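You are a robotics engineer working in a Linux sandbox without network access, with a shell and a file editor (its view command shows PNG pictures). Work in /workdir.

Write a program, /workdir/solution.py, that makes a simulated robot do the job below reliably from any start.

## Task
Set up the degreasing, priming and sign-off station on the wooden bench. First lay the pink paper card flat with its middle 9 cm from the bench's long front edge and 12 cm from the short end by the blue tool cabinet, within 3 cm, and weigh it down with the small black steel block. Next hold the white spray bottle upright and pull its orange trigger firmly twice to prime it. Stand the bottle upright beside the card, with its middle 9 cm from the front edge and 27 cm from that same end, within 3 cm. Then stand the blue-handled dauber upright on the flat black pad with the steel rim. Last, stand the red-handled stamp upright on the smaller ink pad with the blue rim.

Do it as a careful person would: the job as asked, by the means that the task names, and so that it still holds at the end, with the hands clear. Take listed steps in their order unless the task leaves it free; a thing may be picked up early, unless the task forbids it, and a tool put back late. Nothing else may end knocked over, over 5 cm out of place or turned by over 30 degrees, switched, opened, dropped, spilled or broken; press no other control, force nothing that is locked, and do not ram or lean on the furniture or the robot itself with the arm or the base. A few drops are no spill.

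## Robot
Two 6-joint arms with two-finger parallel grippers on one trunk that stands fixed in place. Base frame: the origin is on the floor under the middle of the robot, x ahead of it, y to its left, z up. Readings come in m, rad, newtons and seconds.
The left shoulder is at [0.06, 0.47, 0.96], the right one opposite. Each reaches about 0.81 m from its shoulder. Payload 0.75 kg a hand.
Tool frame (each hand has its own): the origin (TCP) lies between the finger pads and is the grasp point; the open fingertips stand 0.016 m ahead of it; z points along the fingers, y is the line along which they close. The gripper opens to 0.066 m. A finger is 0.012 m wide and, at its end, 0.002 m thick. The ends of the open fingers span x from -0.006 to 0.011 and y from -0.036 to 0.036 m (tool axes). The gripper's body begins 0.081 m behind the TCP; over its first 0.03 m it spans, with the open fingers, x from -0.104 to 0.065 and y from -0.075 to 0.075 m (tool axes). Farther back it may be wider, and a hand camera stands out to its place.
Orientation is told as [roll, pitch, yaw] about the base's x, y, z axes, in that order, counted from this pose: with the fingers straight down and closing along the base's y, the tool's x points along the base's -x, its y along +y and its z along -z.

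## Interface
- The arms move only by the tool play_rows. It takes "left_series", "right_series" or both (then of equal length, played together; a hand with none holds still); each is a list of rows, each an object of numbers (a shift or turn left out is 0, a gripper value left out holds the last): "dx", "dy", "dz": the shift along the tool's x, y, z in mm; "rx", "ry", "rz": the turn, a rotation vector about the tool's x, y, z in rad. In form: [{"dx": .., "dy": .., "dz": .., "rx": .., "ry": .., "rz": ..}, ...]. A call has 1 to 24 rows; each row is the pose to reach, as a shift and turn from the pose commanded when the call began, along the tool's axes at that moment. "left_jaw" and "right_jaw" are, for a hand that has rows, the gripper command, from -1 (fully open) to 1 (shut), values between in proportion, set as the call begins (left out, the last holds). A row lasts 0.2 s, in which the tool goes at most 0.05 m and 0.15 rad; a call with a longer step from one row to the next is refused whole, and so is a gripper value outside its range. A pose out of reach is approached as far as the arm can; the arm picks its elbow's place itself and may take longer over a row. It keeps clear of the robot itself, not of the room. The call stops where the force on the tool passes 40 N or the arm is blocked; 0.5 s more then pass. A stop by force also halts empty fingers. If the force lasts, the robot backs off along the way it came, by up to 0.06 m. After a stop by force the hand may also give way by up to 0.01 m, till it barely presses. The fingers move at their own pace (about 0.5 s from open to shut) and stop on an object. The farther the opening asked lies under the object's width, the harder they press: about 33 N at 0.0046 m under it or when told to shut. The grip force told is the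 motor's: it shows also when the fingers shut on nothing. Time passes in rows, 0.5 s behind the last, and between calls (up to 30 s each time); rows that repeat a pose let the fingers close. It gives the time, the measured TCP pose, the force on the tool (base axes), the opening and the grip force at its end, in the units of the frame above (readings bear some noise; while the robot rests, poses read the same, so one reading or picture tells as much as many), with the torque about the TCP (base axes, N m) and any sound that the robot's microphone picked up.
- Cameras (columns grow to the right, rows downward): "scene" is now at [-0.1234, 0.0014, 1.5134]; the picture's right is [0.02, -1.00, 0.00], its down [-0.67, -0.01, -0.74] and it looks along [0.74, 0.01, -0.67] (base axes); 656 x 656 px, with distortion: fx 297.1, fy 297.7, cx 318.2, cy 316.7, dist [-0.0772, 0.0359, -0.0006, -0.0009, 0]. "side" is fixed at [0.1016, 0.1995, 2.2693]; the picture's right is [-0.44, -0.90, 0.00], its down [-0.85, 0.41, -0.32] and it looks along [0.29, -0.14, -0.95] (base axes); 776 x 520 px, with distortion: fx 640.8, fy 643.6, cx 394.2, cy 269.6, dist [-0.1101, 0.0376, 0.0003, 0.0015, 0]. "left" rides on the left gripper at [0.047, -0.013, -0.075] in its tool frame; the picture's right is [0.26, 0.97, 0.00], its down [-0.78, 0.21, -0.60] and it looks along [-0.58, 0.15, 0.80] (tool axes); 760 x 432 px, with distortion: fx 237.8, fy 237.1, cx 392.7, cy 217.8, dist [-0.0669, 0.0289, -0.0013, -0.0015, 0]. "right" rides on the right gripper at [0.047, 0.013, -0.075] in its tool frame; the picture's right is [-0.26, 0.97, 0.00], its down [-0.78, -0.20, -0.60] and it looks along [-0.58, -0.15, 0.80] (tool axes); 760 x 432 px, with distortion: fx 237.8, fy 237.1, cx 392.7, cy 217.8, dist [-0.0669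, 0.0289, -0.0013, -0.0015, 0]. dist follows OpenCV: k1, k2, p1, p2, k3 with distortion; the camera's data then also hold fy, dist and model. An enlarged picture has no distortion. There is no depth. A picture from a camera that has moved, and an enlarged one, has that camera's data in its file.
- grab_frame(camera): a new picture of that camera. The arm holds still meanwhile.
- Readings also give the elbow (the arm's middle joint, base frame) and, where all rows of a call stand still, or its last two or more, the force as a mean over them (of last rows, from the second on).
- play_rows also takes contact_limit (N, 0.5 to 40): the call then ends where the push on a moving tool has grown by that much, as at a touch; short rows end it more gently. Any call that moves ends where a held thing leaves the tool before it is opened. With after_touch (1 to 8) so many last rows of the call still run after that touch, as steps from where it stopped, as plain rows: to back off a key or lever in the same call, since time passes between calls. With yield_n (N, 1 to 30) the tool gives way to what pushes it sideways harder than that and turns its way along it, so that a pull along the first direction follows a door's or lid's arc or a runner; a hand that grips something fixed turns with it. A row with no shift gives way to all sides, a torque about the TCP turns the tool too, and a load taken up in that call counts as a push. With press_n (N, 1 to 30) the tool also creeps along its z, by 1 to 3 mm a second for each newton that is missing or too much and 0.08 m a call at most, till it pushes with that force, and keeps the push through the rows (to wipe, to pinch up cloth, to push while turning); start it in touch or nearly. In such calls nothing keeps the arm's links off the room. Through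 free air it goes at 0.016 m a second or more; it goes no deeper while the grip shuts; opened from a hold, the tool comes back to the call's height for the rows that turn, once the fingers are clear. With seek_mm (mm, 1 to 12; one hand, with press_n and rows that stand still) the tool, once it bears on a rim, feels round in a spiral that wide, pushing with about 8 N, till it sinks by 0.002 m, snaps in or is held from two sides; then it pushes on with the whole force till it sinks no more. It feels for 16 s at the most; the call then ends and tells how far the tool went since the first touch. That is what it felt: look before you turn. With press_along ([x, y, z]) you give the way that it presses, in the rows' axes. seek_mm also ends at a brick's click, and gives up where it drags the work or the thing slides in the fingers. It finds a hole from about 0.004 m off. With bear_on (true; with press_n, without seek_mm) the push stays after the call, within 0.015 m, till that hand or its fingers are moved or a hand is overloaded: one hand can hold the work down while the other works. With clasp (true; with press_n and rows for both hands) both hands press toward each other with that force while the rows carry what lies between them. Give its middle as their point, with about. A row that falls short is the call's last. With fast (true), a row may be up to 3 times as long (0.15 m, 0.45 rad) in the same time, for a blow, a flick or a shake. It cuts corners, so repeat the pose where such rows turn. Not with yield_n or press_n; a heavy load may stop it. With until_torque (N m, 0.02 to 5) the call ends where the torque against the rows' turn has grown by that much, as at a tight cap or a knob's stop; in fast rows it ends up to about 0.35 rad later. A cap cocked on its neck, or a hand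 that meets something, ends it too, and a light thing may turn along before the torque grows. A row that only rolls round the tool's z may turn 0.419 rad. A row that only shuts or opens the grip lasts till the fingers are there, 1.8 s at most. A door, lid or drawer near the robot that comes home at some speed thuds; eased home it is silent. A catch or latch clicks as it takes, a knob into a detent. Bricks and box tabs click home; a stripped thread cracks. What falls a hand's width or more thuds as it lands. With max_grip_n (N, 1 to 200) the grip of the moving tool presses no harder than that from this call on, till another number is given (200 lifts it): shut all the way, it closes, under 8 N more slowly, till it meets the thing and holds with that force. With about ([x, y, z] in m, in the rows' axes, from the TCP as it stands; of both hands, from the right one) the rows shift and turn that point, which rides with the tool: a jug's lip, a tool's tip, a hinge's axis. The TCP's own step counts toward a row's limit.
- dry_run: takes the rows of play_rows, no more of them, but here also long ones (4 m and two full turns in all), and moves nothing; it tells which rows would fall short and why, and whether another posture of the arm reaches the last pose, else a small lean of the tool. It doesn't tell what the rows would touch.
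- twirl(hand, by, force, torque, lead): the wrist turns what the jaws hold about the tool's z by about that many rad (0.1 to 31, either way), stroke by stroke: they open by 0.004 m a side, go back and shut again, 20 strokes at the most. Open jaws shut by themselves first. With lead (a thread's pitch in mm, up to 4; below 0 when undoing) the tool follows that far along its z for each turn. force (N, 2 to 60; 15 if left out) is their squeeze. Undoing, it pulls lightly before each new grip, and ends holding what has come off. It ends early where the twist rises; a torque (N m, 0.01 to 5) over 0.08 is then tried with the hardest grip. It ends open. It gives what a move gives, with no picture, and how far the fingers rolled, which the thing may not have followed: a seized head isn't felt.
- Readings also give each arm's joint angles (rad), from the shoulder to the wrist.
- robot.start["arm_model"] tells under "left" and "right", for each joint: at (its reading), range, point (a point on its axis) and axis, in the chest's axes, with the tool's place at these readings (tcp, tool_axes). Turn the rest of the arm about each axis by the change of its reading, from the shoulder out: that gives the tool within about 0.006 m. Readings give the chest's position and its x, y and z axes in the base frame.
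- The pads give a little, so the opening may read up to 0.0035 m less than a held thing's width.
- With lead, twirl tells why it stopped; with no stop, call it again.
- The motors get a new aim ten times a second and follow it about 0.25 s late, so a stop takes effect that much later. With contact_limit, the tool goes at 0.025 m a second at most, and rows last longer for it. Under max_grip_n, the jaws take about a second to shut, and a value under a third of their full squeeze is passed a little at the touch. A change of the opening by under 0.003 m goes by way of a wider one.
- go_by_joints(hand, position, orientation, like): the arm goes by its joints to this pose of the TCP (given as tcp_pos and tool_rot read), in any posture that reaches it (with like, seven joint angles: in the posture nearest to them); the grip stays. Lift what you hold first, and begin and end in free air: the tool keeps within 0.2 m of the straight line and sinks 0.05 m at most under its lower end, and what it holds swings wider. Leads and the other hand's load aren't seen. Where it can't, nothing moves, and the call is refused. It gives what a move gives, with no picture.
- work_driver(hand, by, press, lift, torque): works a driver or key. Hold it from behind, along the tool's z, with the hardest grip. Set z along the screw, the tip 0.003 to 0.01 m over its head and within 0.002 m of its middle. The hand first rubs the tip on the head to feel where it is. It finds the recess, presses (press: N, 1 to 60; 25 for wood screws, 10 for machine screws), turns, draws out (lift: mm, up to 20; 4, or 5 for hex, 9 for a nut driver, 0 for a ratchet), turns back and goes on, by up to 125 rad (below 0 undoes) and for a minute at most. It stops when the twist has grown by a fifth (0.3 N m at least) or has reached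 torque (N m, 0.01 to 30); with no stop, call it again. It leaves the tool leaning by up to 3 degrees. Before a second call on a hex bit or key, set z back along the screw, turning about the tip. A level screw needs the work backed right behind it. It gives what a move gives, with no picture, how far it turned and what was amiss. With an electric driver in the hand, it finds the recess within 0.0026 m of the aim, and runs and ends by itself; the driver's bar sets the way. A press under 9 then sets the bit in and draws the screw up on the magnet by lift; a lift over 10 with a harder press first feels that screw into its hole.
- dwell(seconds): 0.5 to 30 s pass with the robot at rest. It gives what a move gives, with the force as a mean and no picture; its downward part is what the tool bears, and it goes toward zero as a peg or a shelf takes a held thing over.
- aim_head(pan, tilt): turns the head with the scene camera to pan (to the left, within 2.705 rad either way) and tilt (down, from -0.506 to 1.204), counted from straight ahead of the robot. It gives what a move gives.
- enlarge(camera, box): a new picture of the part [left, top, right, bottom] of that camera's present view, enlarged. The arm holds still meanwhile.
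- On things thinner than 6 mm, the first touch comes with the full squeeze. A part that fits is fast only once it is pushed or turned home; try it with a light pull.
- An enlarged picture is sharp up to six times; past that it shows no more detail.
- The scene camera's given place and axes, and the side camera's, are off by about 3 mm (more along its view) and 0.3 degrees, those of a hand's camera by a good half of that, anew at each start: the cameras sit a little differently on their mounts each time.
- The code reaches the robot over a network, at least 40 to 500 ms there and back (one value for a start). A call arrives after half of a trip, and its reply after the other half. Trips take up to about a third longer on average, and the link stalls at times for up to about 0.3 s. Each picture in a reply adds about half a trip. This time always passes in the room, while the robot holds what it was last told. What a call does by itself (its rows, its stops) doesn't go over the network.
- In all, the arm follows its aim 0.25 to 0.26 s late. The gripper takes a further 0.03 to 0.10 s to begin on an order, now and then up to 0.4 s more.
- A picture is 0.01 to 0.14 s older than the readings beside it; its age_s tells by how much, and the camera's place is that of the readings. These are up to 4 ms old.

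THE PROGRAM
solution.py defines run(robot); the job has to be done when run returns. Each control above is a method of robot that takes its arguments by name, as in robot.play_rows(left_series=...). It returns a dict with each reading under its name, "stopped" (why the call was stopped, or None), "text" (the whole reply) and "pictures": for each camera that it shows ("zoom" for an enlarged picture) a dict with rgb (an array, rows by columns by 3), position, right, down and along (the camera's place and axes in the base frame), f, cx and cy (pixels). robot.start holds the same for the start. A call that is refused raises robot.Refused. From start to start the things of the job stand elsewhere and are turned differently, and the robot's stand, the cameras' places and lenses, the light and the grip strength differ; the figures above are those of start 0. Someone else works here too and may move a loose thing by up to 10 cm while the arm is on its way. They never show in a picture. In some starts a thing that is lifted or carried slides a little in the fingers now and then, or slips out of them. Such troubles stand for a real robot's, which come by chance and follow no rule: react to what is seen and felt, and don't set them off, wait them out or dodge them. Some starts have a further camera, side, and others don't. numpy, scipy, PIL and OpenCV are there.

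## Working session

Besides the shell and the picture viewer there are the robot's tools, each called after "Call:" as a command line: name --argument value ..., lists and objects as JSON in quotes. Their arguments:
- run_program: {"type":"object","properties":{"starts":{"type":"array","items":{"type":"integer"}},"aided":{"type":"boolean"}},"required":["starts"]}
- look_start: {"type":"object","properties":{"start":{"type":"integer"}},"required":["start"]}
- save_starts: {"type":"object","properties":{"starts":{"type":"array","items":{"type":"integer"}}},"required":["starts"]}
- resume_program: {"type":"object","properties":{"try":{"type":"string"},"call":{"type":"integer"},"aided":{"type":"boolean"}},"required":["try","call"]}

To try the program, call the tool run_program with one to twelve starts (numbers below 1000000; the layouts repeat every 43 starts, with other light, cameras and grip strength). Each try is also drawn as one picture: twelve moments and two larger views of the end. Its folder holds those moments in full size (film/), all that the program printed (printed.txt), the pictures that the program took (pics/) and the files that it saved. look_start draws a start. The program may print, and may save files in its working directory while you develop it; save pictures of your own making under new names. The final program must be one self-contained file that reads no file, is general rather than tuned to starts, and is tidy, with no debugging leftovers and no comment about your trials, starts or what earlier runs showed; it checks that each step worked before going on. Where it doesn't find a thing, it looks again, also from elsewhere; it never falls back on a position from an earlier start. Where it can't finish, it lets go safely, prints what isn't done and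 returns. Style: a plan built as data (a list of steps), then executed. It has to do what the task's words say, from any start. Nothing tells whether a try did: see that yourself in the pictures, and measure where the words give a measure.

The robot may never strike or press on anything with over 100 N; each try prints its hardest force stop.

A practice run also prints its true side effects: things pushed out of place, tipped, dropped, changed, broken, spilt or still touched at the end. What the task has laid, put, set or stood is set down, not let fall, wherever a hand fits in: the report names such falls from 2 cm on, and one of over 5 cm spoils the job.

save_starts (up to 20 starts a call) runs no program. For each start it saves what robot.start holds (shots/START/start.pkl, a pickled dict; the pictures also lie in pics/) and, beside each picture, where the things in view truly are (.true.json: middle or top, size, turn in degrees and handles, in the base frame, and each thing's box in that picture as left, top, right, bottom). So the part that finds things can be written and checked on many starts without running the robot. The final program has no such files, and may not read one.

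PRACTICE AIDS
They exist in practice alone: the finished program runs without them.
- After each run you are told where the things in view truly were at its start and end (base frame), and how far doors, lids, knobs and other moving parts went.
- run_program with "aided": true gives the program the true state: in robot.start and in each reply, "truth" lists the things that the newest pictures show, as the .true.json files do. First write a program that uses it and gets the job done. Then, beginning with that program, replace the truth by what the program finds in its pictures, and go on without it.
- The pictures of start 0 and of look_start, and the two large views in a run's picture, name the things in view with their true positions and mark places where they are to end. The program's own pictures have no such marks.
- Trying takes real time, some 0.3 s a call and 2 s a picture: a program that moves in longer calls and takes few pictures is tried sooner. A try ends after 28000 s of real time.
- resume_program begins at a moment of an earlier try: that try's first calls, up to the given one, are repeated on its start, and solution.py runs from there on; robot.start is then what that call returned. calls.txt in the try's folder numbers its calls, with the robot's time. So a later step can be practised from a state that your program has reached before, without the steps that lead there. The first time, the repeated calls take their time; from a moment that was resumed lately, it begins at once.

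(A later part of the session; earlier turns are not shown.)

```bash
cd /workdir; cat dev/p0_head.py dev/p1_geom.py dev/p2_view.py
```

```text
"""Sets up the degreasing, priming and sign-off station.

The head camera finds the bench and the things on it and maps the wood grain. Pictures from the hands are
matched against that map, which tells where a hand truly is. Every move is checked against a model of the
room before it is played, and every step of PLAN is checked before the next one begins.
Units are metres, radians and newtons; places are in the base frame unless they are said to be on the bench.
"""
import copy
import itertools
from collections import Counter
from contextlib import suppress
from dataclasses import dataclass, field

import cv2
import numpy as np
from scipy.spatial.transform import Rotation

UP = np.array([0.0, 0.0, 1.0])
FINGERS_DOWN = np.diag([-1.0, 1.0, -1.0])
BENCH_HEIGHT = 0.9
BENCH_THICKNESS = 0.04
OVEN_FRONT = 0.33

# What the arms keep out of besides the loose things, as x, y and z ranges on the bench.
FURNISHINGS = {
    "bench": ((0.0, 0.7), (0.0, 2.4), (-0.9, 0.0)),
    "oven": ((OVEN_FRONT, 0.75), (0.035, 0.42), (0.0, 0.53)),
    "oven handle": ((0.253, OVEN_FRONT), (0.05, 0.08), (0.195, 0.43)),
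    "oven dial": ((0.302, OVEN_FRONT), (0.09, 0.13), (0.05, 0.095)),
    "cabinet": ((0.18, 0.8), (-0.9, -0.17), (-0.9, 0.14)),
    "jug": ((0.238, 0.39), (0.53, 0.65), (0.0, 0.145)),
    "cup": ((0.083, 0.157), (0.873, 0.947), (0.0, 0.1)),
    "back of the bench": ((0.245, 0.7), (0.7, 1.4), (0.0, 0.065)),
    "scale": ((0.05, 0.29), (1.03, 1.23), (0.0, 0.025)),
}
# The robot's own trunk, and the space in front of it in which the work is looked for, in the base frame.
TRUNK = (-0.4, 0.17), (-0.65, 0.65), (0.0, 0.87)
WORK_SPACE = (0.31, 0.75), (-0.5, 0.6), (0.86, 0.92)


# ---------------------------------------------------------------- geometry

class Trouble(Exception):
    """Something did not work as it should."""


class Moved(Trouble):
    """A thing is not where it was seen before, and its new place is known."""


class NoWay(Trouble):
    """No arm can do this as things stand."""


def turn(vector):
    return Rotation.from_rotvec(vector).as_matrix()


def turn_vector(matrix):
    return Rotation.from_matrix(matrix).as_rotvec()


def length(vector):
    return np.linalg.norm(vector, axis=-1)


def unit(vector):
    return vector / np.linalg.norm(vector, axis=-1, keepdims=True)


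def ramp(value, low, high):
    return np.clip((value - low) / (high - low), 0.0, 1.0)


@dataclass
class Pose:
    """A place and axes. Multiplying, shifting and indexing also work on a stack of poses."""
    p: np.ndarray
    R: np.ndarray = field(default_factory=lambda: np.eye(3))

    def __mul__(self, other):
        return Pose(self.p + (self.R @ other.p[..., None])[..., 0], self.R @ other.R)

    def __getitem__(self, index):
        return Pose(self.p[index], self.R[index])

    def inverse(self):
        return Pose(-self.R.T @ self.p, self.R.T)

    def apply(self, points):
        return np.asarray(points) @ self.R.T + self.p

    def shifted(self, shift):
        return Pose(self.p + shift, self.R)

    def nudged(self, twist):
        """Shifted by twist[:3] and turned about its own origin by twist[3:]."""
        return Pose(self.p + twist[:3], turn(twist[3:]) @ self.R)

    def twist_to(self, other):
        return np.r_[other.p - self.p, turn_vector(other.R @ self.R.T)]

    @property
    def yaw(self):
        return np.arctan2(self.R[1, 0] - self.R[0, 1], self.R[0, 0] + self.R[1, 1])


def stack(poses):
    return Pose(np.array([pose.p for pose in poses]), np.array([pose.R for pose in poses]))


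def upright(place, yaw):
    return Pose(np.array(place, float), turn(UP * yaw))


def corners(xs, ys, zs):
    return np.array(list(itertools.product(xs, ys, zs)), float)


def slab(size_x, size_y, bottom, top, rounding=0.0):
    """Corner points of a box about the z axis, with its upright edges rounded off."""
    x, y = size_x / 2, size_y / 2
    return np.vstack([corners((-x, x), (rounding - y, y - rounding), (bottom, top)),
                      corners((rounding - x, x - rounding), (-y, y), (bottom, top))])


def rings(*levels):
    """Points of a round body, from (height, radius) or (height, radius along x, radius along y)."""
    angle = np.arange(16) * np.pi / 8
    return np.vstack([np.c_[level[1] * np.cos(angle), level[-1] * np.sin(angle), np.full(16, level[0])]
                      for level in levels])


# ---------------------------------------------------------------- pictures

WOOD_TINT = np.array([0.72, 0.62, 0.48], np.float32)


class View:
    """A picture with its camera. `hidden` marks the pixels that the robot's own fingers cover."""

    def __init__(self, picture):
        self.rgb = picture["rgb"]
        u, _, vt = np.linalg.svd(np.column_stack([picture["right"], picture["down"], picture["along"]]))
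        self.pose = Pose(np.array(picture["position"], float), u @ vt)
        self.focal = np.array([picture["f"], picture.get("fy", picture["f"])])
        self.centre = np.array([picture["cx"], picture["cy"]])
        self.dist = np.array(picture.get("dist", np.zeros(5)), float)
        self.hidden = np.zeros(self.rgb.shape[:2], np.uint8)
        self.wood = WOOD_TINT * 230

    def placed(self, pose):
        view = copy.copy(self)
        view.pose = pose
        return view

    def project(self, points):
        local = (np.asarray(points) - self.pose.p) @ self.pose.R
        x, y = np.moveaxis(local[..., :2] / np.maximum(local[..., 2:], 1e-3), -1, 0)
        k1, k2, p1, p2 = self.dist[:4]
        r2 = np.minimum(x * x + y * y, 9.0)
        gain = 1 + k1 * r2 + k2 * r2 * r2
        bent = np.stack([x * gain + 2 * p1 * x * y + p2 * (r2 + 2 * x * x),
                         y * gain + 2 * p2 * x * y + p1 * (r2 + 2 * y * y)], -1)
        return np.clip(bent * self.focal + self.centre, -2e4, 2e4)

    def on_level(self, pixels, height):
        """The points at this height that are seen at these pixels."""
        matrix = np.array([[self.focal[0], 0, self.centre[0]], [0, self.focal[1], self.centre[1]], [0, 0, 1]])
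        flat = cv2.undistortPoints(np.array(pixels, float).reshape(-1, 1, 2), matrix, self.dist)[:, 0]
        rays = np.c_[flat, np.ones(len(flat))] @ self.pose.R.T
        return self.pose.p + rays * (height - self.pose.p[2]) / np.minimum(rays[:, 2:], -1e-3)

    def sample(self, points):
        """Colours at a grid of points, and which of the points are in view."""
        pixels = self.project(points).astype(np.float32)
        colours = cv2.remap(self.rgb, pixels, None, cv2.INTER_LINEAR)
        hidden = cv2.remap(self.hidden, pixels, None, cv2.INTER_NEAREST, borderValue=1)
        return colours.astype(np.float32), hidden == 0

    def balance_on(self, bench):
        """Notes what colour the bench's wood has in this picture."""
        colours, seen = self.sample(level_grid(bench, np.arange(0.005, 0.3, 0.005), np.arange(0.005, 1.0, 0.005)))
        rgb = colours[seen] + 1
        r, g, b = rgb.T
        woody = rgb[(r > 1.03 * g) & (r < 1.45 * g) & (g > 1.06 * b) & (g < 1.8 * b) & (g > 45)]
        if len(woody) > 30:
            warmth = np.log(woody[:, 0] / woody[:, 2])
            woody = woody[warmth > np.percentile(warmth, 85) - 0.14]
            self.wood = np.median(woody[woody[:, 1] >= np.percentile(woody[:, 1], 30)], axis=0)

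    def balanced(self, points):
        """As sample, with the colour cast taken out: the bench's wood becomes WOOD_TINT."""
        colours, seen = self.sample(points)
        return (colours + 4) / (self.wood + 4) * WOOD_TINT, seen

    def covered(self, hulls, margin=3):
        """The same picture with these convex bodies marked as hiding what is behind them."""
        view = copy.copy(self)
        view.hidden = self.hidden.copy()
        for hull in hulls:
            hull = hull[(hull - self.pose.p) @ self.pose.R[:, 2] > 0.003]
            if len(hull):
                outline = cv2.convexHull(self.project(hull).astype(np.int32))
                cv2.fillConvexPoly(view.hidden, outline, 1)
                cv2.polylines(view.hidden, [outline], True, 1, 2 * margin + 1)
        return view


def cue(name, colours):
    """How much each balanced colour looks like the named one, from 0 to 1."""
    r, g, b = np.moveaxis(colours, -1, 0)
    if name == "wood":
        return (ramp(np.abs(np.log(r / g) - 0.15), 0.2, 0.1) * ramp(np.abs(np.log(g / b) - 0.28), 0.22, 0.13)
                * ramp(g, 0.2, 0.34))
    if name == "pink":
        return ramp(r / g, 1.25, 1.45) * ramp(b / g, 0.9, 1.06) * ramp(b / r, 0.42, 0.55) * ramp(r, 0.2, 0.3)
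    if name == "red":
        return ramp(r / g, 1.6, 2.4) * ramp(g / b, 1.7, 1.35) * ramp(b / r, 0.6, 0.45) * ramp(r, 0.12, 0.2)
    if name == "orange":
        return ramp(r / g, 1.3, 1.5) * ramp(g / b, 1.1, 1.3) * ramp(r, 0.12, 0.2)
    if name == "blue":
        return ramp(b / r, 1.15, 1.6) * ramp(b / g, 1.05, 1.25) * ramp(b, 0.12, 0.22)
    if name == "white":
        return ramp(g / b, 1.24, 1.16) * ramp(r / b, 0.7, 0.8) * ramp(r / g, 1.35, 1.25) * ramp(g, 0.16, 0.26)
    value, palest = colours.max(-1), {"dark": 0.33, "drab": 0.6}[name]
    grey = ramp(r / b, 1.42, 1.28) * ramp(value, palest + 0.15, palest)
    return np.maximum(ramp(value, 0.36, 0.22), grey) * ramp(b / r, 1.9, 1.4) * ramp(r / g, 1.9, 1.4)


def level_grid(frame, xs, ys):
    x, y = np.meshgrid(xs, ys, indexing="ij")
    return frame.apply(np.stack([x, y, np.zeros_like(x)], -1))


def fit_line(along, across):
    """Slope and offset of the line that most of the points lie on."""
    slopes = np.linspace(-0.2, 0.2, 81)
    offsets = np.median(across - slopes[:, None] * along, axis=1)
    misses = np.abs(across - slopes[:, None] * along - offsets[:, None])
    close = misses[np.argmax((misses < 0.003).sum(1))] < 0.003
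    if close.mean() < 0.4:
        raise Trouble("the bench's edges are not clear in the picture")
    return np.polyfit(along[close], across[close], 1)


def find_bench(view):
    """The bench's frame: at the right front corner of its top, x away from the robot, y along the front edge."""
    view.balance_on(Pose(np.array([0.4, -0.2, BENCH_HEIGHT])))
    xs, ys = np.arange(0.15, 1.0, 0.002), np.arange(-0.8, 0.7, 0.002)
    colours, seen = view.balanced(level_grid(Pose(UP * BENCH_HEIGHT), xs, ys))
    wood = cv2.morphologyEx(((cue("wood", colours) > 0.4) & seen).astype(np.uint8), cv2.MORPH_OPEN, np.ones((3, 3)))
    count, labels = cv2.connectedComponents(wood)
    areas = np.bincount(labels[xs > 0.4].ravel(), minlength=count)[1:]
    if count < 2 or areas.max() < 10000:
        raise Trouble("the bench is not in view")
    top = labels == 1 + np.argmax(areas)
    columns = np.flatnonzero(top.any(0))[25:375]
    rim = np.c_[xs[top.argmax(0)[columns]] - 0.001, ys[columns], np.full(len(columns), BENCH_HEIGHT)]
    lower_rim = view.on_level(view.project(rim), BENCH_HEIGHT - BENCH_THICKNESS)
    slope, front = fit_line(lower_rim[:, 1], lower_rim[:, 0])
    rows = np.flatnonzero(top.any(1) & (xs > front + 0.02) & (xs < front + 0.3))
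    end_slope, end = fit_line(xs[rows], ys[top.argmax(1)[rows]] - 0.001)
    corner = np.linalg.solve([[1, -slope], [-end_slope, 1]], [front, end])
    return upright([*corner, BENCH_HEIGHT], -np.arctan(slope))


class GrainMap:
    """The bench's wood grain seen from above; a hand's picture is matched against it."""
    CELL = 0.0015
    PATCH = 28
    BORDER = 44

    def __init__(self, bench):
        self.bench = bench
        self.xs = np.arange(-self.BORDER, 220 + self.BORDER) * self.CELL
        self.ys = np.arange(-self.BORDER, 680 + self.BORDER) * self.CELL
        self.points = level_grid(bench, self.xs, self.ys)
        self.inside = np.outer((self.xs > 0.008) & (self.xs < 0.32), (self.ys > 0.008) & (self.ys < 1.02))
        self.grain = np.zeros(self.inside.shape, np.float32)
        self.known = np.zeros(self.inside.shape, np.float32)

    def grain_in(self, view, inside=True):
        colours, seen = view.balanced(self.points)
        offset = self.points - view.pose.p
        sharp = (offset ** 2).sum(-1) / np.abs(offset[..., 2]) / view.focal[0] < 0.004
        wood = ((cue("wood", colours) > 0.5) & seen & sharp & inside).astype(np.uint8)
        wood = cv2.erode(cv2.morphologyEx(wood, cv2.MORPH_CLOSE, np.ones((3, 3))), np.ones((5, 5))).astype(np.float32)
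        shade = np.log(colours.sum(-1)) * wood
        fine, coarse = (cv2.GaussianBlur(shade, (0, 0), s) / (cv2.GaussianBlur(wood, (0, 0), s) + 1e-6)
                        for s in (0.9, 3.5))
        return (np.tanh((fine - coarse) / 0.03) * wood).astype(np.float32), wood

    def add(self, view):
        grain, known = self.grain_in(view, self.inside)
        fresh = known > self.known
        self.grain[fresh], self.known[fresh] = grain[fresh], 1.0

    def likeness(self, view, reach):
        """Middles of the picture's patches, and how well each fits the map at each shift up to `reach` cells."""
        grain, known = self.grain_in(view)
        size, middles, fits = self.PATCH, [], []
        for i, j in itertools.product(*(range(reach, n - size - reach, size * 2 // 3) for n in known.shape)):
            patch = np.s_[i:i + size, j:j + size]
            window = np.s_[i - reach:i + size + reach, j - reach:j + size + reach]
            if known[patch].mean() < 0.45 or self.known[window].mean() < 0.15:
                continue
            both, mine, theirs = (cv2.matchTemplate(a, b, cv2.TM_CCORR) for a, b in (
                (self.grain[window], grain[patch]), (self.known[window], grain[patch] ** 2),
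                (self.grain[window] ** 2, known[patch])))
            fits.append(both / np.sqrt((np.abs(mine) + 6) * (np.abs(theirs) + 6)))
            middles.append(np.average(self.points[patch].reshape(-1, 3), axis=0, weights=known[patch].ravel()))
        return np.array(middles), np.array(fits)

    def shift_rates(self, points, eye, pivot):
        """By how many cells the points move on the map for each part of a twist of the hand about `pivot`."""
        rays = points - eye
        moves = np.concatenate([np.broadcast_to(np.eye(3), (len(points), 3, 3)),
                                np.cross(np.eye(3), (points - pivot)[:, None])], axis=1)
        moves = moves - rays[:, None] * moves[..., 2:] / rays[:, None, 2:]
        return (moves @ self.bench.R)[..., :2].transpose(0, 2, 1) / self.CELL

    def match(self, view, tool):
        """The tool's true pose and its covariance, from a picture taken at about `tool`; None if nothing fits."""
        mount, first = tool.inverse() * view.pose, tool
        firmness = np.diag(np.repeat([0.012, 0.06], 3) ** -2)
        random = np.random.default_rng(0)
        for reach in (24, 7, 3):
            eye = tool * mount
            middles, fits = self.likeness(view.placed(eye), reach)
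            if len(middles) < 6:
                return None
            rates, side = self.shift_rates(middles, eye.p, tool.p), 2 * reach + 1
            peaks = np.array(np.unravel_index(fits.reshape(len(fits), -1).argmax(1), (side, side))).T
            index = np.arange(len(fits))
            heights = fits[index, peaks[:, 0], peaks[:, 1]]
            shifts = peaks - float(reach)
            for axis, step in enumerate(np.eye(2, dtype=int)):
                before, after = (fits[(index, *np.clip(peaks + s * step, 0, side - 1).T)] for s in (-1, 1))
                shifts[:, axis] += 0.5 * (after - before) / (2 * heights - before - after + 1e-6)
            normal, pull = np.einsum("nij,nik->njk", rates, rates), np.einsum("nij,ni->nj", rates, shifts)
            back = firmness @ tool.twist_to(first)
            odds = np.maximum(heights, 0.01) ** 4
            draws = random.choice(len(fits), (800, 3), p=odds / odds.sum())
            twists = np.linalg.solve(normal[draws].sum(1) + firmness, (pull[draws].sum(1) + back)[..., None])[..., 0]
            cells = np.rint(np.einsum("nij,hj->hni", rates, twists)).astype(int) + reach
            votes = fits[(index, *np.moveaxis(np.clip(cells, 0, side - 1), -1, 0))] * (np.abs(cells - reach) <= reach).all(-1)
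            twist = twists[np.argmax((np.maximum(votes, 0) ** 2).sum(1))]
            for slack in (3.0, 1.5, 1.0):
                miss = length(rates @ twist - shifts)
                weights = 4 * ramp(heights, 0.25, 0.7) / (1 + (miss / slack) ** 2) ** 2
                twist = np.linalg.solve(np.tensordot(weights, normal, 1) + firmness, weights @ pull + back)
            tool = tool.nudged(twist)
        agreeing = ((miss < 1.0) & (heights > 0.45)).sum()
        if agreeing < max(6, 0.3 * len(miss)):
            return None
        return tool, 6 * np.linalg.inv(np.tensordot(weights, normal, 1) + firmness)
```

```bash
cd /workdir; cat dev/p3_things.py dev/p4_arm.py
```

```text
# ---------------------------------------------------------------- things

PLAIN_COLOURS = ("drab", "white")


@dataclass(eq=False)
class Thing:
    """A loose thing, described in its own frame, whose origin is the middle of its foot.

    parts: (colour, convex hull), from the bottom up.  boxes: (x range, y range, z range) that bound it.
    mark: (colour, height, width) of the patch by which it is first spotted.
    home: where it stood before the robot first took it.
    """
    name: str
    parts: list
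    boxes: list
    mark: tuple
    symmetry: float = np.pi
    pose: Pose = None
    home: Pose = None

    def __post_init__(self):
        self.points = np.vstack([hull for _, hull in self.parts])
        self.height = self.points[:, 2].max()
        self.radius = length(self.points[:, :2]).max()
        self.flat, self.tall = self.height < 0.02, self.height > 0.2
        step = 0.012 if self.flat else 0.025
        self.skin = np.vstack([corners(*(np.linspace(low, high, int((high - low) / step) + 2) for low, high in box))
                               for box in self.boxes])

    def hulls(self, pose=None):
        return [(pose or self.pose).apply(hull) for _, hull in self.parts]

    def blocks(self, pose=None):
        return [Block.spanning(pose or self.pose, *box) for box in self.boxes]

    def foot(self, pose=None):
        return Block.spanning(pose or self.pose, *self.boxes[0])


@dataclass
class Block:
    """A box that the arms must keep out of."""
    pose: Pose
    half: np.ndarray

    @staticmethod
    def spanning(frame, *ranges):
        return Block(frame * Pose(np.mean(ranges, axis=1)), np.ptp(ranges, axis=1) / 2)

    def distance(self, points):
        beyond = np.abs((points - self.pose.p) @ self.pose.R) - self.half
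        return length(np.maximum(beyond, 0)) + np.minimum(beyond.max(-1), 0)

    def spacing(self, other):
        """The gap between two upright boxes seen from above; below zero, how far they overlap."""
        axes = np.hstack([self.pose.R[:2, :2], other.pose.R[:2, :2]])
        extent = sum(np.abs(axes.T @ box.pose.R[:2, :2]) @ box.half[:2] for box in (self, other))
        return (np.abs((other.pose.p - self.pose.p)[:2] @ axes) - extent).max()


def centred(size_x, size_y, bottom, top):
    return (-size_x / 2, size_x / 2), (-size_y / 2, size_y / 2), (bottom, top)


def profile(outline, width):
    """A flat part of the bottle, from its outline in x and z."""
    return np.array([(x, y, z) for x, z in outline for y in (-width / 2, width / 2)])


def make_things():
    things = [
        Thing("card", [("pink", slab(0.127, 0.076, 0, 0.001))], [centred(0.127, 0.076, 0, 0.002)],
              ("pink", 0.001, 0.06)),
        Thing("bottle",
              [("white", rings((0, 0.047, 0.024), (0.01, 0.053, 0.029), (0.105, 0.053, 0.029), (0.13, 0.043, 0.026),
                               (0.186, 0.014))),
               ("white", rings((0.186, 0.0135), (0.213, 0.0135))),
               ("orange", profile([(0.030, 0.248), (0.040, 0.248), (0.047, 0.225), (0.040, 0.225)], 0.012)),
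               ("orange", profile([(0.040, 0.225), (0.047, 0.225), (0.044, 0.201), (0.038, 0.201)], 0.012)),
               ("orange", rings((0.211, 0.0165), (0.229, 0.0165))),
               ("orange", rings((0.229, 0.011), (0.24, 0.011))),
               ("orange", profile([(0.044, 0.251), (0.058, 0.251), (0.058, 0.267), (0.044, 0.267)], 0.016)),
               ("white", profile([(-0.042, 0.23), (-0.035, 0.262), (-0.027, 0.269), (0.044, 0.27), (0.044, 0.248)],
                                 0.026))],
              [centred(0.106, 0.058, 0, 0.13), centred(0.076, 0.048, 0.13, 0.16), centred(0.05, 0.036, 0.16, 0.185),
               centred(0.03, 0.03, 0.185, 0.23), ((0.034, 0.047), (-0.007, 0.007), (0.2, 0.25)),
               ((-0.042, 0.058), (-0.014, 0.014), (0.232, 0.27))],
              ("orange", 0.22, 0.024), symmetry=2 * np.pi),
        Thing("stamp",
              [("drab", slab(0.062, 0.03, 0, 0.022, 0.003)), ("red", rings((0.022, 0.0075), (0.058, 0.0075))),
               ("red", rings((0.055, 0.008), (0.061, 0.013), (0.071, 0.013), (0.077, 0.007)))],
              [centred(0.062, 0.03, 0, 0.023), centred(0.015, 0.015, 0.023, 0.056), centred(0.024, 0.024, 0.056, 0.078)],
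              ("red", 0.066, 0.02)),
        Thing("dauber",
              [("drab", np.vstack([slab(0.038, 0.028, 0, 0.011), slab(0.042, 0.032, 0.011, 0.02, 0.001)])),
               ("blue", rings((0.02, 0.0108), (0.078, 0.0108), (0.083, 0.007)))],
              [centred(0.042, 0.032, 0, 0.022), centred(0.021, 0.021, 0.022, 0.085)], ("blue", 0.07, 0.018)),
        Thing("ink pad",
              [("blue", slab(0.09, 0.06, 0.001, 0.01, 0.003)), ("drab", slab(0.08, 0.05, 0.012, 0.013))],
              [centred(0.09, 0.06, 0, 0.014)], ("blue", 0.01, 0.09)),
        Thing("primer pad",
              [(None, slab(0.1, 0.08, 0.001, 0.014, 0.003)), ("drab", slab(0.092, 0.072, 0.014, 0.019))],
              [centred(0.1, 0.08, 0, 0.019)], ("dark", 0.018, 0.07)),
        Thing("block",
              [("drab", np.vstack([slab(0.04, 0.03, 0.003, 0.022, 0.003), slab(0.034, 0.024, 0, 0.025)]))],
              [centred(0.04, 0.03, 0, 0.025)], ("dark", 0.014, 0.028)),
    ]
    return {thing.name: thing for thing in things}


class Silhouette:
    """Compares the picture around one place with how a thing would look there."""
    PIXELS = 26000

    def __init__(self, view, thing, pose, bench, others=(), slack=0.02):
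        self.thing, self.eye = thing, view.pose.p
        offsets = pose.apply(thing.points) - self.eye
        along = unit(unit(offsets).mean(0))
        right = unit(np.cross(pose.R[:, 2] + [1e-3, 0, 0], along))
        self.axes = np.column_stack([right, np.cross(along, right), along])
        local = offsets @ self.axes
        depth = np.maximum(local[:, 2:], 0.03)
        self.low = np.clip(((local[:, :2] - slack) / depth).min(0), -1.5, 0)
        span = np.clip(((local[:, :2] + slack) / depth).max(0), 0, 1.5) - self.low
        self.focal = np.sqrt(self.PIXELS / span.prod())
        u, v = np.meshgrid(*(low + np.arange(int(size * self.focal)) / self.focal for low, size in zip(self.low, span)))
        rays = np.stack([u, v, np.ones_like(u)], -1) @ self.axes.T
        self.colours, self.seen = view.balanced(self.eye + rays)
        behind = bench.inverse().apply(self.eye + rays * (bench.p[2] - self.eye[2]) / np.minimum(rays[..., 2:], -1e-3))
        self.on_bench = (behind[..., 0] > 0.002) & (behind[..., 1] > 0.002) & (behind[..., 0] < OVEN_FRONT - 0.005)
        self.nearest = np.full(u.shape, np.inf, np.float32)
        hulls = [hull for other in others if other.height > 0.005 for hull in other.hulls()]
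        for hull in sorted(hulls, key=self.range_of, reverse=True):
            self.paint(self.nearest, hull, self.range_of(hull))
        self.cues, self.telling = [], []
        self.gains = np.zeros((len(thing.parts) + 1, *u.shape), np.float32)
        for gain, (colour, hull) in zip(self.gains[1:], thing.parts):
            self.cues.append(cue(colour, self.colours) if colour else np.full(u.shape, 0.5))
            visible = self.seen & (self.nearest > self.range_of(pose.apply(hull)) + (0.2 if thing.flat else 0.0))
            gain[:] = (2 * self.cues[-1] - 1) * visible
            if colour in PLAIN_COLOURS:
                visible &= self.on_bench & np.isinf(self.nearest)
                gain[:] = 0.5 * np.where(visible, gain, np.minimum(gain, 0))
            self.telling.append(visible)
        self.index = np.arange(u.size)
        ranges = [self.range_of(hull) for hull in thing.hulls(pose)]
        self.order = range(len(ranges)) if thing.flat else np.argsort(ranges)[::-1].tolist()

    def range_of(self, hull):
        return float(length(hull.mean(0) - self.eye))

    def paint(self, image, hull, value):
        local = (hull - self.eye) @ self.axes
        if local[:, 2].min() > 0.005:
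            pixels = np.clip((local[:, :2] / local[:, 2:] - self.low) * self.focal, -3e3, 3e3)
            cv2.fillConvexPoly(image, cv2.convexHull((pixels * 16).astype(np.int32)), value, shift=4)

    def labels(self, pose):
        labels = np.zeros(self.seen.shape, np.uint8)
        hulls = self.thing.hulls(pose)
        for number in self.order:
            self.paint(labels, hulls[number], number + 1)
        return labels

    def score(self, pose):
        return self.gains.ravel()[self.labels(pose).ravel() * np.int64(self.index.size) + self.index].sum()

    def climb(self, pose, twists, scales, reach=0.06):
        """Tries the twists, in ever smaller steps, for as long as they make the thing fit better."""
        start, best = pose.p, self.score(pose)
        moves = [sign * twist for twist in twists for sign in (1, -1)]
        for scale in scales:
            for _ in range(12):
                before = best
                for move in moves:
                    trial = pose.nudged(move * scale)
                    score = self.score(trial) if length(trial.p - start) < reach else -np.inf
                    if score > best:
                        best, pose = score, trial
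                if best == before:
                    break
        return best, pose

    def sighting(self, pose):
        labels = self.labels(pose)
        samples = {}
        for number, (colour, _) in enumerate(self.thing.parts):
            values = self.cues[number][(labels == number + 1) & self.telling[number]]
            samples[colour] = np.r_[samples.get(colour, []), values]
        area = max((labels > 0).sum(), 1)
        shares = [values.mean() for colour, values in samples.items() if colour and len(values) > 0.04 * area]
        halo = (cv2.dilate(labels, np.ones((17, 17))) > 0) & (cv2.dilate(labels, np.ones((7, 7))) == 0)
        halo &= self.seen & self.on_bench & np.isinf(self.nearest)
        spill = cue(self.thing.mark[0], self.colours[halo]).mean() if halo.sum() > 20 else 0.0
        return Sighting(pose, min(shares, default=0.0) - spill, sum(map(len, samples.values())) / area)


@dataclass
class Sighting:
    """A pose, how well the thing there explains the picture (1 at best), and what part of it is in view."""
    pose: Pose
    fit: float
    in_view: float


SLIDES = np.array([[1, 0, 0, 0, 0, 0], [0, 1, 0, 0, 0, 0], [0.7, 0.7, 0, 0, 0, 0], [0.7, -0.7, 0, 0, 0, 0],
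                   [0, 0, 0, 0, 0, 30]]) * 0.001


def fit_thing(view, thing, guess, bench, others, any_turn=False):
    """Where near the guess the thing best fits the picture. A view from beside it does not tell how far off it is."""
    slides = SLIDES
    if thing.tall and view.pose.p[2] < guess.p[2] + 2 * thing.height:
        slides = np.array([np.r_[unit(np.cross(UP, guess.p - view.pose.p)) * 0.001, 0, 0, 0], SLIDES[-1]])
    silhouette = Silhouette(view, thing, guess, bench, others)
    turns, reach = (0.0, np.pi / 2) if thing.flat else (0.0,), 0.03
    if any_turn:
        turns, reach = np.arange(0, thing.symmetry, np.pi / 4), 0.06
    starts = [silhouette.climb(guess.nudged(np.r_[0, 0, 0, UP * angle]), slides, (8, 3), reach) for angle in turns]
    pose = max(starts, key=lambda start: start[0])[1]
    silhouette = Silhouette(view, thing, pose, bench, others, slack=0.012)
    return silhouette.sighting(silhouette.climb(pose, slides, (3, 1.2, 0.5), 0.012)[1])


def spot(view, thing, bench, others):
    """Places where the picture shows a patch like the thing's mark: near its old place, if that is known."""
    colour, height, width = thing.mark
    cell = 0.003
    xs, ys = np.arange(-0.03, 0.33, cell), np.arange(-0.01, 0.98, cell)
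    points = level_grid(bench.shifted(UP * height), xs, ys)
    colours, seen = view.covered([hull for other in others for hull in other.hulls()], 2).balanced(points)
    like = cue(colour, colours) * seen
    size = int(width / cell) | 1
    strength = cv2.blur(like, (size, size)) - 0.7 * cv2.blur(like, (2 * size + 1, 2 * size + 1))
    strength[(xs < 0.0) | (xs > 0.32)] = strength[:, ys < 0.005] = 0
    if thing.pose:
        strength[length((points - thing.pose.p)[..., :2]) > 0.15] = 0
    places = []
    while len(places) < 4 and strength.max() > 0.04:
        place = points[np.unravel_index(strength.argmax(), strength.shape)]
        places.append(place - UP * height)
        strength[length(points - place) < max(width, 0.03)] = 0
    return places


# ---------------------------------------------------------------- arms

OPEN = 0.066
FINGERTIP = np.array([0.003, 0.0, 0.016])
RIGHT_CAMERA = np.array([0.047, 0.0127, -0.0755])
# Cross-sections of a finger: z, x from, x to, thickness.
FINGER_SECTIONS = (0.016, -0.002, 0.008, 0.002), (-0.037, -0.017, 0.028, 0.027), (-0.075, -0.024, 0.034, 0.032)
# Spheres that bound the hand: x, y, z, radius. A finger's y counts from its pad.
FINGER_SPHERES = np.array(
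    [(0.003, 0.002, 0.013, 0.003), (0.003, 0.0045, 0.004, 0.005)]
    + [(x, r, z, r) for z, r, xs in ((-0.008, 0.006, (-0.002, 0.009)), (-0.022, 0.008, (-0.005, 0.014)),
                                     (-0.038, 0.011, (-0.007, 0.018)), (-0.058, 0.012, (-0.011, 0.004, 0.02)))
       for x in xs])
HAND_SPHERES = np.array(
    [(x, y, -0.09, 0.022) for x in (-0.012, 0.018) for y in (-0.06, -0.03, 0.0, 0.03, 0.06)]
    + [(0.049, y, -0.083, 0.018) for y in (-0.013, 0.013)]
    + [(-0.088, 0, -0.125, 0.036), (-0.045, 0, -0.12, 0.022)]
    + [(0, 0, -0.125, 0.032), (0, 0, -0.16, 0.035), (0, 0, -0.2, 0.042)])


def finger_spheres(gap):
    one = FINGER_SPHERES + [0, gap / 2, 0, 0]
    return np.vstack([one, one * [1, -1, 1, 1]])


def finger_hulls(gap):
    return [np.vstack([corners((low, high), (side * gap / 2, side * (gap / 2 + thickness)), (z,))
                       for z, low, high, thickness in FINGER_SECTIONS]) for side in (1, -1)]


def tool_turn(heading, tilt, camera_on_top):
    """The fingers lean `tilt` from straight down toward `heading` and close along a level line."""
    return turn(UP * heading) @ turn([0, -tilt, 0]) @ FINGERS_DOWN @ turn(UP * np.pi * camera_on_top)


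def between(start, end, step=0.004):
    """A stack of poses along the straight line from start to end, both included."""
    twist = start.twist_to(end)
    twists = np.linspace(0, twist, int(max(length(twist[:3]), 0.2 * length(twist[3:])) / step) + 2)
    return Pose(start.p + twists[:, :3], turn(twists[:, 3:]) @ start.R)


class Link:
    """The robot's controls, its latest readings, and the number of clicks that it has heard."""

    def __init__(self, robot):
        self.robot, self.readings, self.clicks = robot, robot.start, 0

    def call(self, control, **arguments):
        try:
            reply = getattr(self.robot, control)(**arguments)
        except self.robot.Refused as refusal:
            raise Trouble(f"{control} was refused: {refusal}") from refusal
        if "left_tcp_pos" in reply:
            self.readings = reply
        self.clicks += str(reply.get("heard")).count("click")
        return reply

    def picture(self, camera, box=None):
        if box is None:
            return View(self.call("grab_frame", camera=camera)["pictures"][camera])
        return View(self.call("enlarge", camera=camera, box=box)["pictures"]["zoom"])


class Arm:
    """One arm. Its joints and poses are the true ones: the readings, put right by what its camera has shown."""
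    LOW = np.array([-0.9, -0.75, 0.5, -2.6, 0.22, -2.96])
    HIGH = np.array([1.7, 1.15, 2.4, 2.6, 1.85, 2.96])
    FRICTION_LAG = np.array([3, 12, 8, 5, 4, 4.5]) * 0.001
    GIVE = np.array([0.0, 5.5, 6, 20, 12, 0.0]) * 0.001
    REST = np.array([-0.3, -0.6, 1.85, 0.0, 1.6, 0.0])

    def __init__(self, link, side):
        self.link, self.side = link, side
        self.mirror = np.diag([1.0, -1.0 if side == "left" else 1.0, 1.0])
        start = link.readings
        model = start["arm_model"][side]
        _, shoulder, _, elbow, _, wrist, _ = np.array(model["point"])
        self.shoulder = shoulder + start["chest position"]
        self.upper, self.fore = length(elbow - shoulder), length(wrist - elbow)
        self.hand = length(model["tcp"] - wrist)
        self.crook = np.arccos(unit(elbow - shoulder) @ unit(wrist - elbow)) - model["at"][3]
        self.mount = Pose(self.mirror @ RIGHT_CAMERA, self.read_pose().R.T @ View(start["pictures"][side]).pose.R)
        self.error = np.zeros(9)
        self.error_spread = np.diag(np.repeat([0.012, 0.04, 0.006], 3) ** 2)
        self.command, self.slack = self.joints, np.zeros(6)
        self.last_fix = np.full(6, np.inf)
        self.wood = WOOD_TINT * 230
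        self.held, self.grip, self.held_gap, self.slid = None, None, 0.0, 0.0

    # Kinematics. The left arm is the mirror image of the right one.

    def chain(self, joints):
        """Elbow, wrist and tool places from the shoulder, and the tool's axes, for one or many sets of joints."""
        q = np.atleast_2d(joints)
        forearm = Rotation.from_euler("ZY", np.c_[q[:, 0], q[:, 1] + q[:, 2]])
        elbow = Rotation.from_euler("ZY", np.c_[q[:, 0], q[:, 1] - self.crook]).apply(UP * self.upper)
        wrist = elbow + forearm.apply(UP * self.fore)
        axes = (forearm * Rotation.from_euler("ZYZ", q[:, 3:])).as_matrix()
        tcp = wrist + axes[:, :, 2] * self.hand
        return elbow @ self.mirror, wrist @ self.mirror, tcp @ self.mirror, self.mirror @ axes @ self.mirror

    def bare_pose(self, joints):
        _, _, tcp, axes = self.chain(joints)
        return Pose(self.shoulder + tcp[0], axes[0])

    def bare_joints(self, poses):
        """One set of joints for each pose of a stack."""
        axes = self.mirror @ poses.R.reshape(-1, 3, 3) @ self.mirror
        wrist = (poses.p - self.shoulder) @ self.mirror - self.hand * axes[:, :, 2]
        reach = length(wrist)
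        bend = np.arccos(np.clip((reach ** 2 - self.upper ** 2 - self.fore ** 2) / (2 * self.upper * self.fore), -1, 1))
        heading = np.arctan2(wrist[:, 1], wrist[:, 0])
        lean = (np.arccos(wrist[:, 2] / reach)
                - np.arctan2(self.fore * np.sin(bend), self.upper + self.fore * np.cos(bend)))
        w = Rotation.from_euler("ZY", np.c_[heading, lean + bend]).inv().as_matrix() @ axes
        return np.c_[heading, lean + self.crook, bend - self.crook, np.arctan2(w[:, 1, 2], w[:, 0, 2]),
                     np.arccos(np.clip(w[:, 2, 2], -1, 1)), np.arctan2(w[:, 2, 1], -w[:, 2, 0])]

    def pose_at(self, joints):
        return self.bare_pose(joints).shifted(self.error[6:])

    def joints_for(self, poses):
        return self.bare_joints(poses.shifted(-self.error[6:]))

    def rates(self, joints):
        """The tool's twist for a turn of each joint."""
        here = self.bare_pose(joints)
        return np.array([here.twist_to(self.bare_pose(joints + step)) for step in np.eye(6) * 1e-4]).T / 1e-4

    def leeway(self, joints):
        """How far the joints are from the ends of their ranges."""
        read = joints - self.error[:6]
        return np.minimum(read - self.LOW, self.HIGH - read).min(-1)

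    def trace(self, poses, leeway=-0.05):
        """The joints for a chain of poses, or None if the arm cannot follow it."""
        path = self.joints_for(poses)
        smooth = len(path) < 2 or np.abs(np.diff(path, axis=0)).max() < 0.5
        return path if smooth and self.leeway(path).min() > leeway else None

    def outward(self, poses, lean):
        """The poses, moved outward where needed so that the upper arm, now at `lean`, never rises under a load."""
        joints = self.joints_for(poses)
        wrists = self.chain(joints)[1]
        slant = np.maximum.accumulate(np.maximum(joints[:, 1], lean)) - self.crook
        drop = self.upper * np.cos(slant) - wrists[:, 2]
        reach = self.upper * np.sin(slant) + np.sqrt(np.maximum(self.fore ** 2 - drop ** 2, 0))
        return poses.shifted(wrists * [1, 1, 0] * (reach / length(wrists[:, :2]) - 1)[:, None])

    def spheres(self, joints, extra=np.empty((0, 4))):
        """Middles and radii of spheres about the links, the hand and `extra` ones in the tool's frame."""
        elbow, wrist, tcp, axes = self.chain(joints)
        on_tool = np.vstack([HAND_SPHERES, extra])
        upper = elbow[:, None] * np.linspace(0.4, 0.8, 3)[:, None]
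        fore = elbow[:, None] + (wrist - elbow)[:, None] * np.linspace(0, 0.85, 6)[:, None]
        middles = np.concatenate([upper, fore, tcp[:, None] + on_tool[:, :3] @ axes.transpose(0, 2, 1)], axis=1)
        return middles + self.shoulder + self.error[6:], np.r_[np.full(9, 0.048), on_tool[:, 3]]

    # Readings.

    def read_pose(self):
        readings = self.link.readings
        axes = Rotation.from_euler("xyz", readings[f"{self.side}_tool_rot"]).as_matrix() @ FINGERS_DOWN
        return Pose(np.array(readings[f"{self.side}_tcp_pos"]), axes)

    @property
    def joints(self):
        return self.bare_joints(self.read_pose())[0] + self.error[:6]

    @property
    def pose(self):
        return self.pose_at(self.joints)

    @property
    def gap(self):
        return max(self.link.readings[f"{self.side}_finger_gap"], 0.0)

    @property
    def at_rest(self):
        return np.abs(self.joints - self.REST).max() < 0.2

    @property
    def strayed(self):
        """How far the joints have turned since a picture last showed where the hand is."""
        return np.abs(self.joints - self.last_fix).max()

    @property
    def sag(self):
        """By how much the joints' aims lead them, apart from friction: this is what bears a load."""
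        return self.command - self.slack - (self.joints - self.error[:6])

    def friction_lag(self, joints):
        """By how much each joint trails its aim when it turns back, and when it turns forward."""
        back = -self.FRICTION_LAG
        back[1] = self.FRICTION_LAG[1] - np.clip(0.08 * length(self.chain(joints)[2][0, :2]), 0.024, 0.046)
        return back, self.FRICTION_LAG

    def bearing(self, weight):
        """The sag with which the arm bears this weight where it is now."""
        return weight * self.GIVE * self.rates(self.joints)[2]

    def track_load(self):
        """Keeps the held thing's pose up to date, and makes sure that it is still there."""
        thing = self.held
        if thing:
            thing.pose = self.pose * self.grip.inverse()
            if self.gap < 0.4 * self.held_gap:
                self.held = None
                raise Trouble(f"the {thing.name} slipped out of the hand")

    def picture(self):
        """A picture from the hand, placed where the hand is thought to be."""
        view = self.link.picture(self.side)
        view.pose, view.wood = self.pose * self.mount, self.wood
        return view.covered([self.pose.apply(hull) for hull in finger_hulls(self.gap)])

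    def look(self, grain, clutter):
        """A picture from the hand, whose place is put right by the bench's grain if the picture shows enough of it.

        `clutter` are the hulls of things that may hide the bench.
        """
        view, joints, expected = self.picture(), self.joints, self.pose
        bare = view.covered(clutter)
        bare.balance_on(grain.bench)
        view.wood = self.wood = bare.wood
        matched = grain.match(bare, expected)
        if matched is None:
            return view
        (found, covariance), travel = matched, np.minimum(np.abs(joints - self.last_fix), 1.0)
        spread = self.error_spread + np.diag(np.r_[(0.002 + 0.006 * travel) * [1, 1, 1, 2, 2, 2], [0.001] * 3] ** 2)
        rates = np.c_[self.rates(joints), np.eye(6, 3)]
        gain = spread @ rates.T @ np.linalg.inv(rates @ spread @ rates.T + covariance)
        self.error = self.error + gain @ expected.twist_to(found)
        self.error_spread, self.last_fix = spread - gain @ rates @ spread, self.joints
        self.track_load()
        return view.placed(self.pose * self.mount)

    # Moves.

    def play(self, path, speed=0.2, sag=None):
        """Follows a path of joints from where the arm is. Gives the reason if it was stopped, else None.

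        The aims lead the joints by their friction and by the present sag, which changes to `sag` if that is given.
        """
        path = np.vstack([self.joints, path]) - self.error[:6]
        _, _, tcp, axes = self.chain(path)
        turned = Rotation.from_matrix(axes[1:] @ axes[:-1].transpose(0, 2, 1)).magnitude()
        rows_needed = np.max([length(np.diff(tcp, axis=0)) / (0.2 * speed), turned / min(0.12, speed),
                              np.abs(np.diff(path, axis=0)).max(1) / 0.2], axis=0)
        progress = np.r_[0, np.cumsum(rows_needed + 1e-6)]
        count = max(int(progress[-1]) + 1, 2 if sag is None else 6)
        steps = np.array([np.interp(np.linspace(0, progress[-1], count + 1)[1:], progress, joint) for joint in path.T]).T
        for chunk in np.array_split(steps, (count + 21) // 22):
            previous, slack, aims = self.joints - self.error[:6], self.slack, [self.command]
            for step, lead in zip(chunk, np.linspace(self.sag, self.sag if sag is None else sag, len(chunk) + 1)[1:]):
                slack, previous = np.clip(slack + 6 * (step - previous), *self.friction_lag(step)), step
                stride = self.bare_pose(aims[-1]).twist_to(self.bare_pose(step + lead + slack))
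                parts = int(max(length(stride[:3]) / 0.046, length(stride[3:]) / 0.14)) + 1
                aims += list(np.linspace(aims[-1], step + lead + slack, parts + 1)[1:])
            for first in range(1, len(aims), 24):
                reason = self.send(aims[first:first + 24], slack)
                if reason:
                    return reason
        return None

    def send(self, aims, slack):
        """Plays one row for each set of joint aims. Gives the reason if the call was stopped, else None."""
        origin = self.bare_pose(self.command).inverse()
        rows = [dict(zip(("dx", "dy", "dz", "rx", "ry", "rz"), np.r_[row.p * 1000, turn_vector(row.R)].tolist()))
                for row in (origin * self.bare_pose(aim) for aim in aims)]
        reply = self.link.call("play_rows", **{f"{self.side}_series": rows})
        reason = reply["stopped"] or next((key for key in reply if "out of reach" in key), None)
        self.command, self.slack = (self.joints - self.error[:6], np.zeros(6)) if reason else (aims[-1], slack)
        self.track_load()
        return reason

    def follow(self, path, speed=0.2, sag=None):
        reason = self.play(path, speed, sag)
        if reason:
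            raise Trouble(f"the {self.side} arm was stopped: {reason}")

    def line_to(self, pose):
        path = self.trace(between(self.pose, pose), leeway=-0.08)
        if path is None:
            raise Trouble(f"the {self.side} arm cannot go straight there")
        return path[1:]

    def move(self, pose, speed=0.06, sag=None):
        self.follow(self.line_to(pose), speed, sag)

    def settle(self, pose, within, blocked_at=0.03):
        """Goes straight to the pose and corrects until it is that near, along x, y and z. Backs off if it is blocked."""
        start, sag = self.pose, self.sag
        for attempt in range(4):
            self.move(pose)
            miss = self.pose.p - pose.p
            if length(miss / within) < 1:
                return
            if length(miss) > blocked_at + 0.003 * attempt:
                self.move(start, sag=sag)
                raise Trouble(f"something is in the way of the {self.side} hand")

    def set_gap(self, gap):
        self.link.call("play_rows", **{f"{self.side}_series": [{}], f"{self.side}_jaw": 1 - 2 * gap / OPEN})
```

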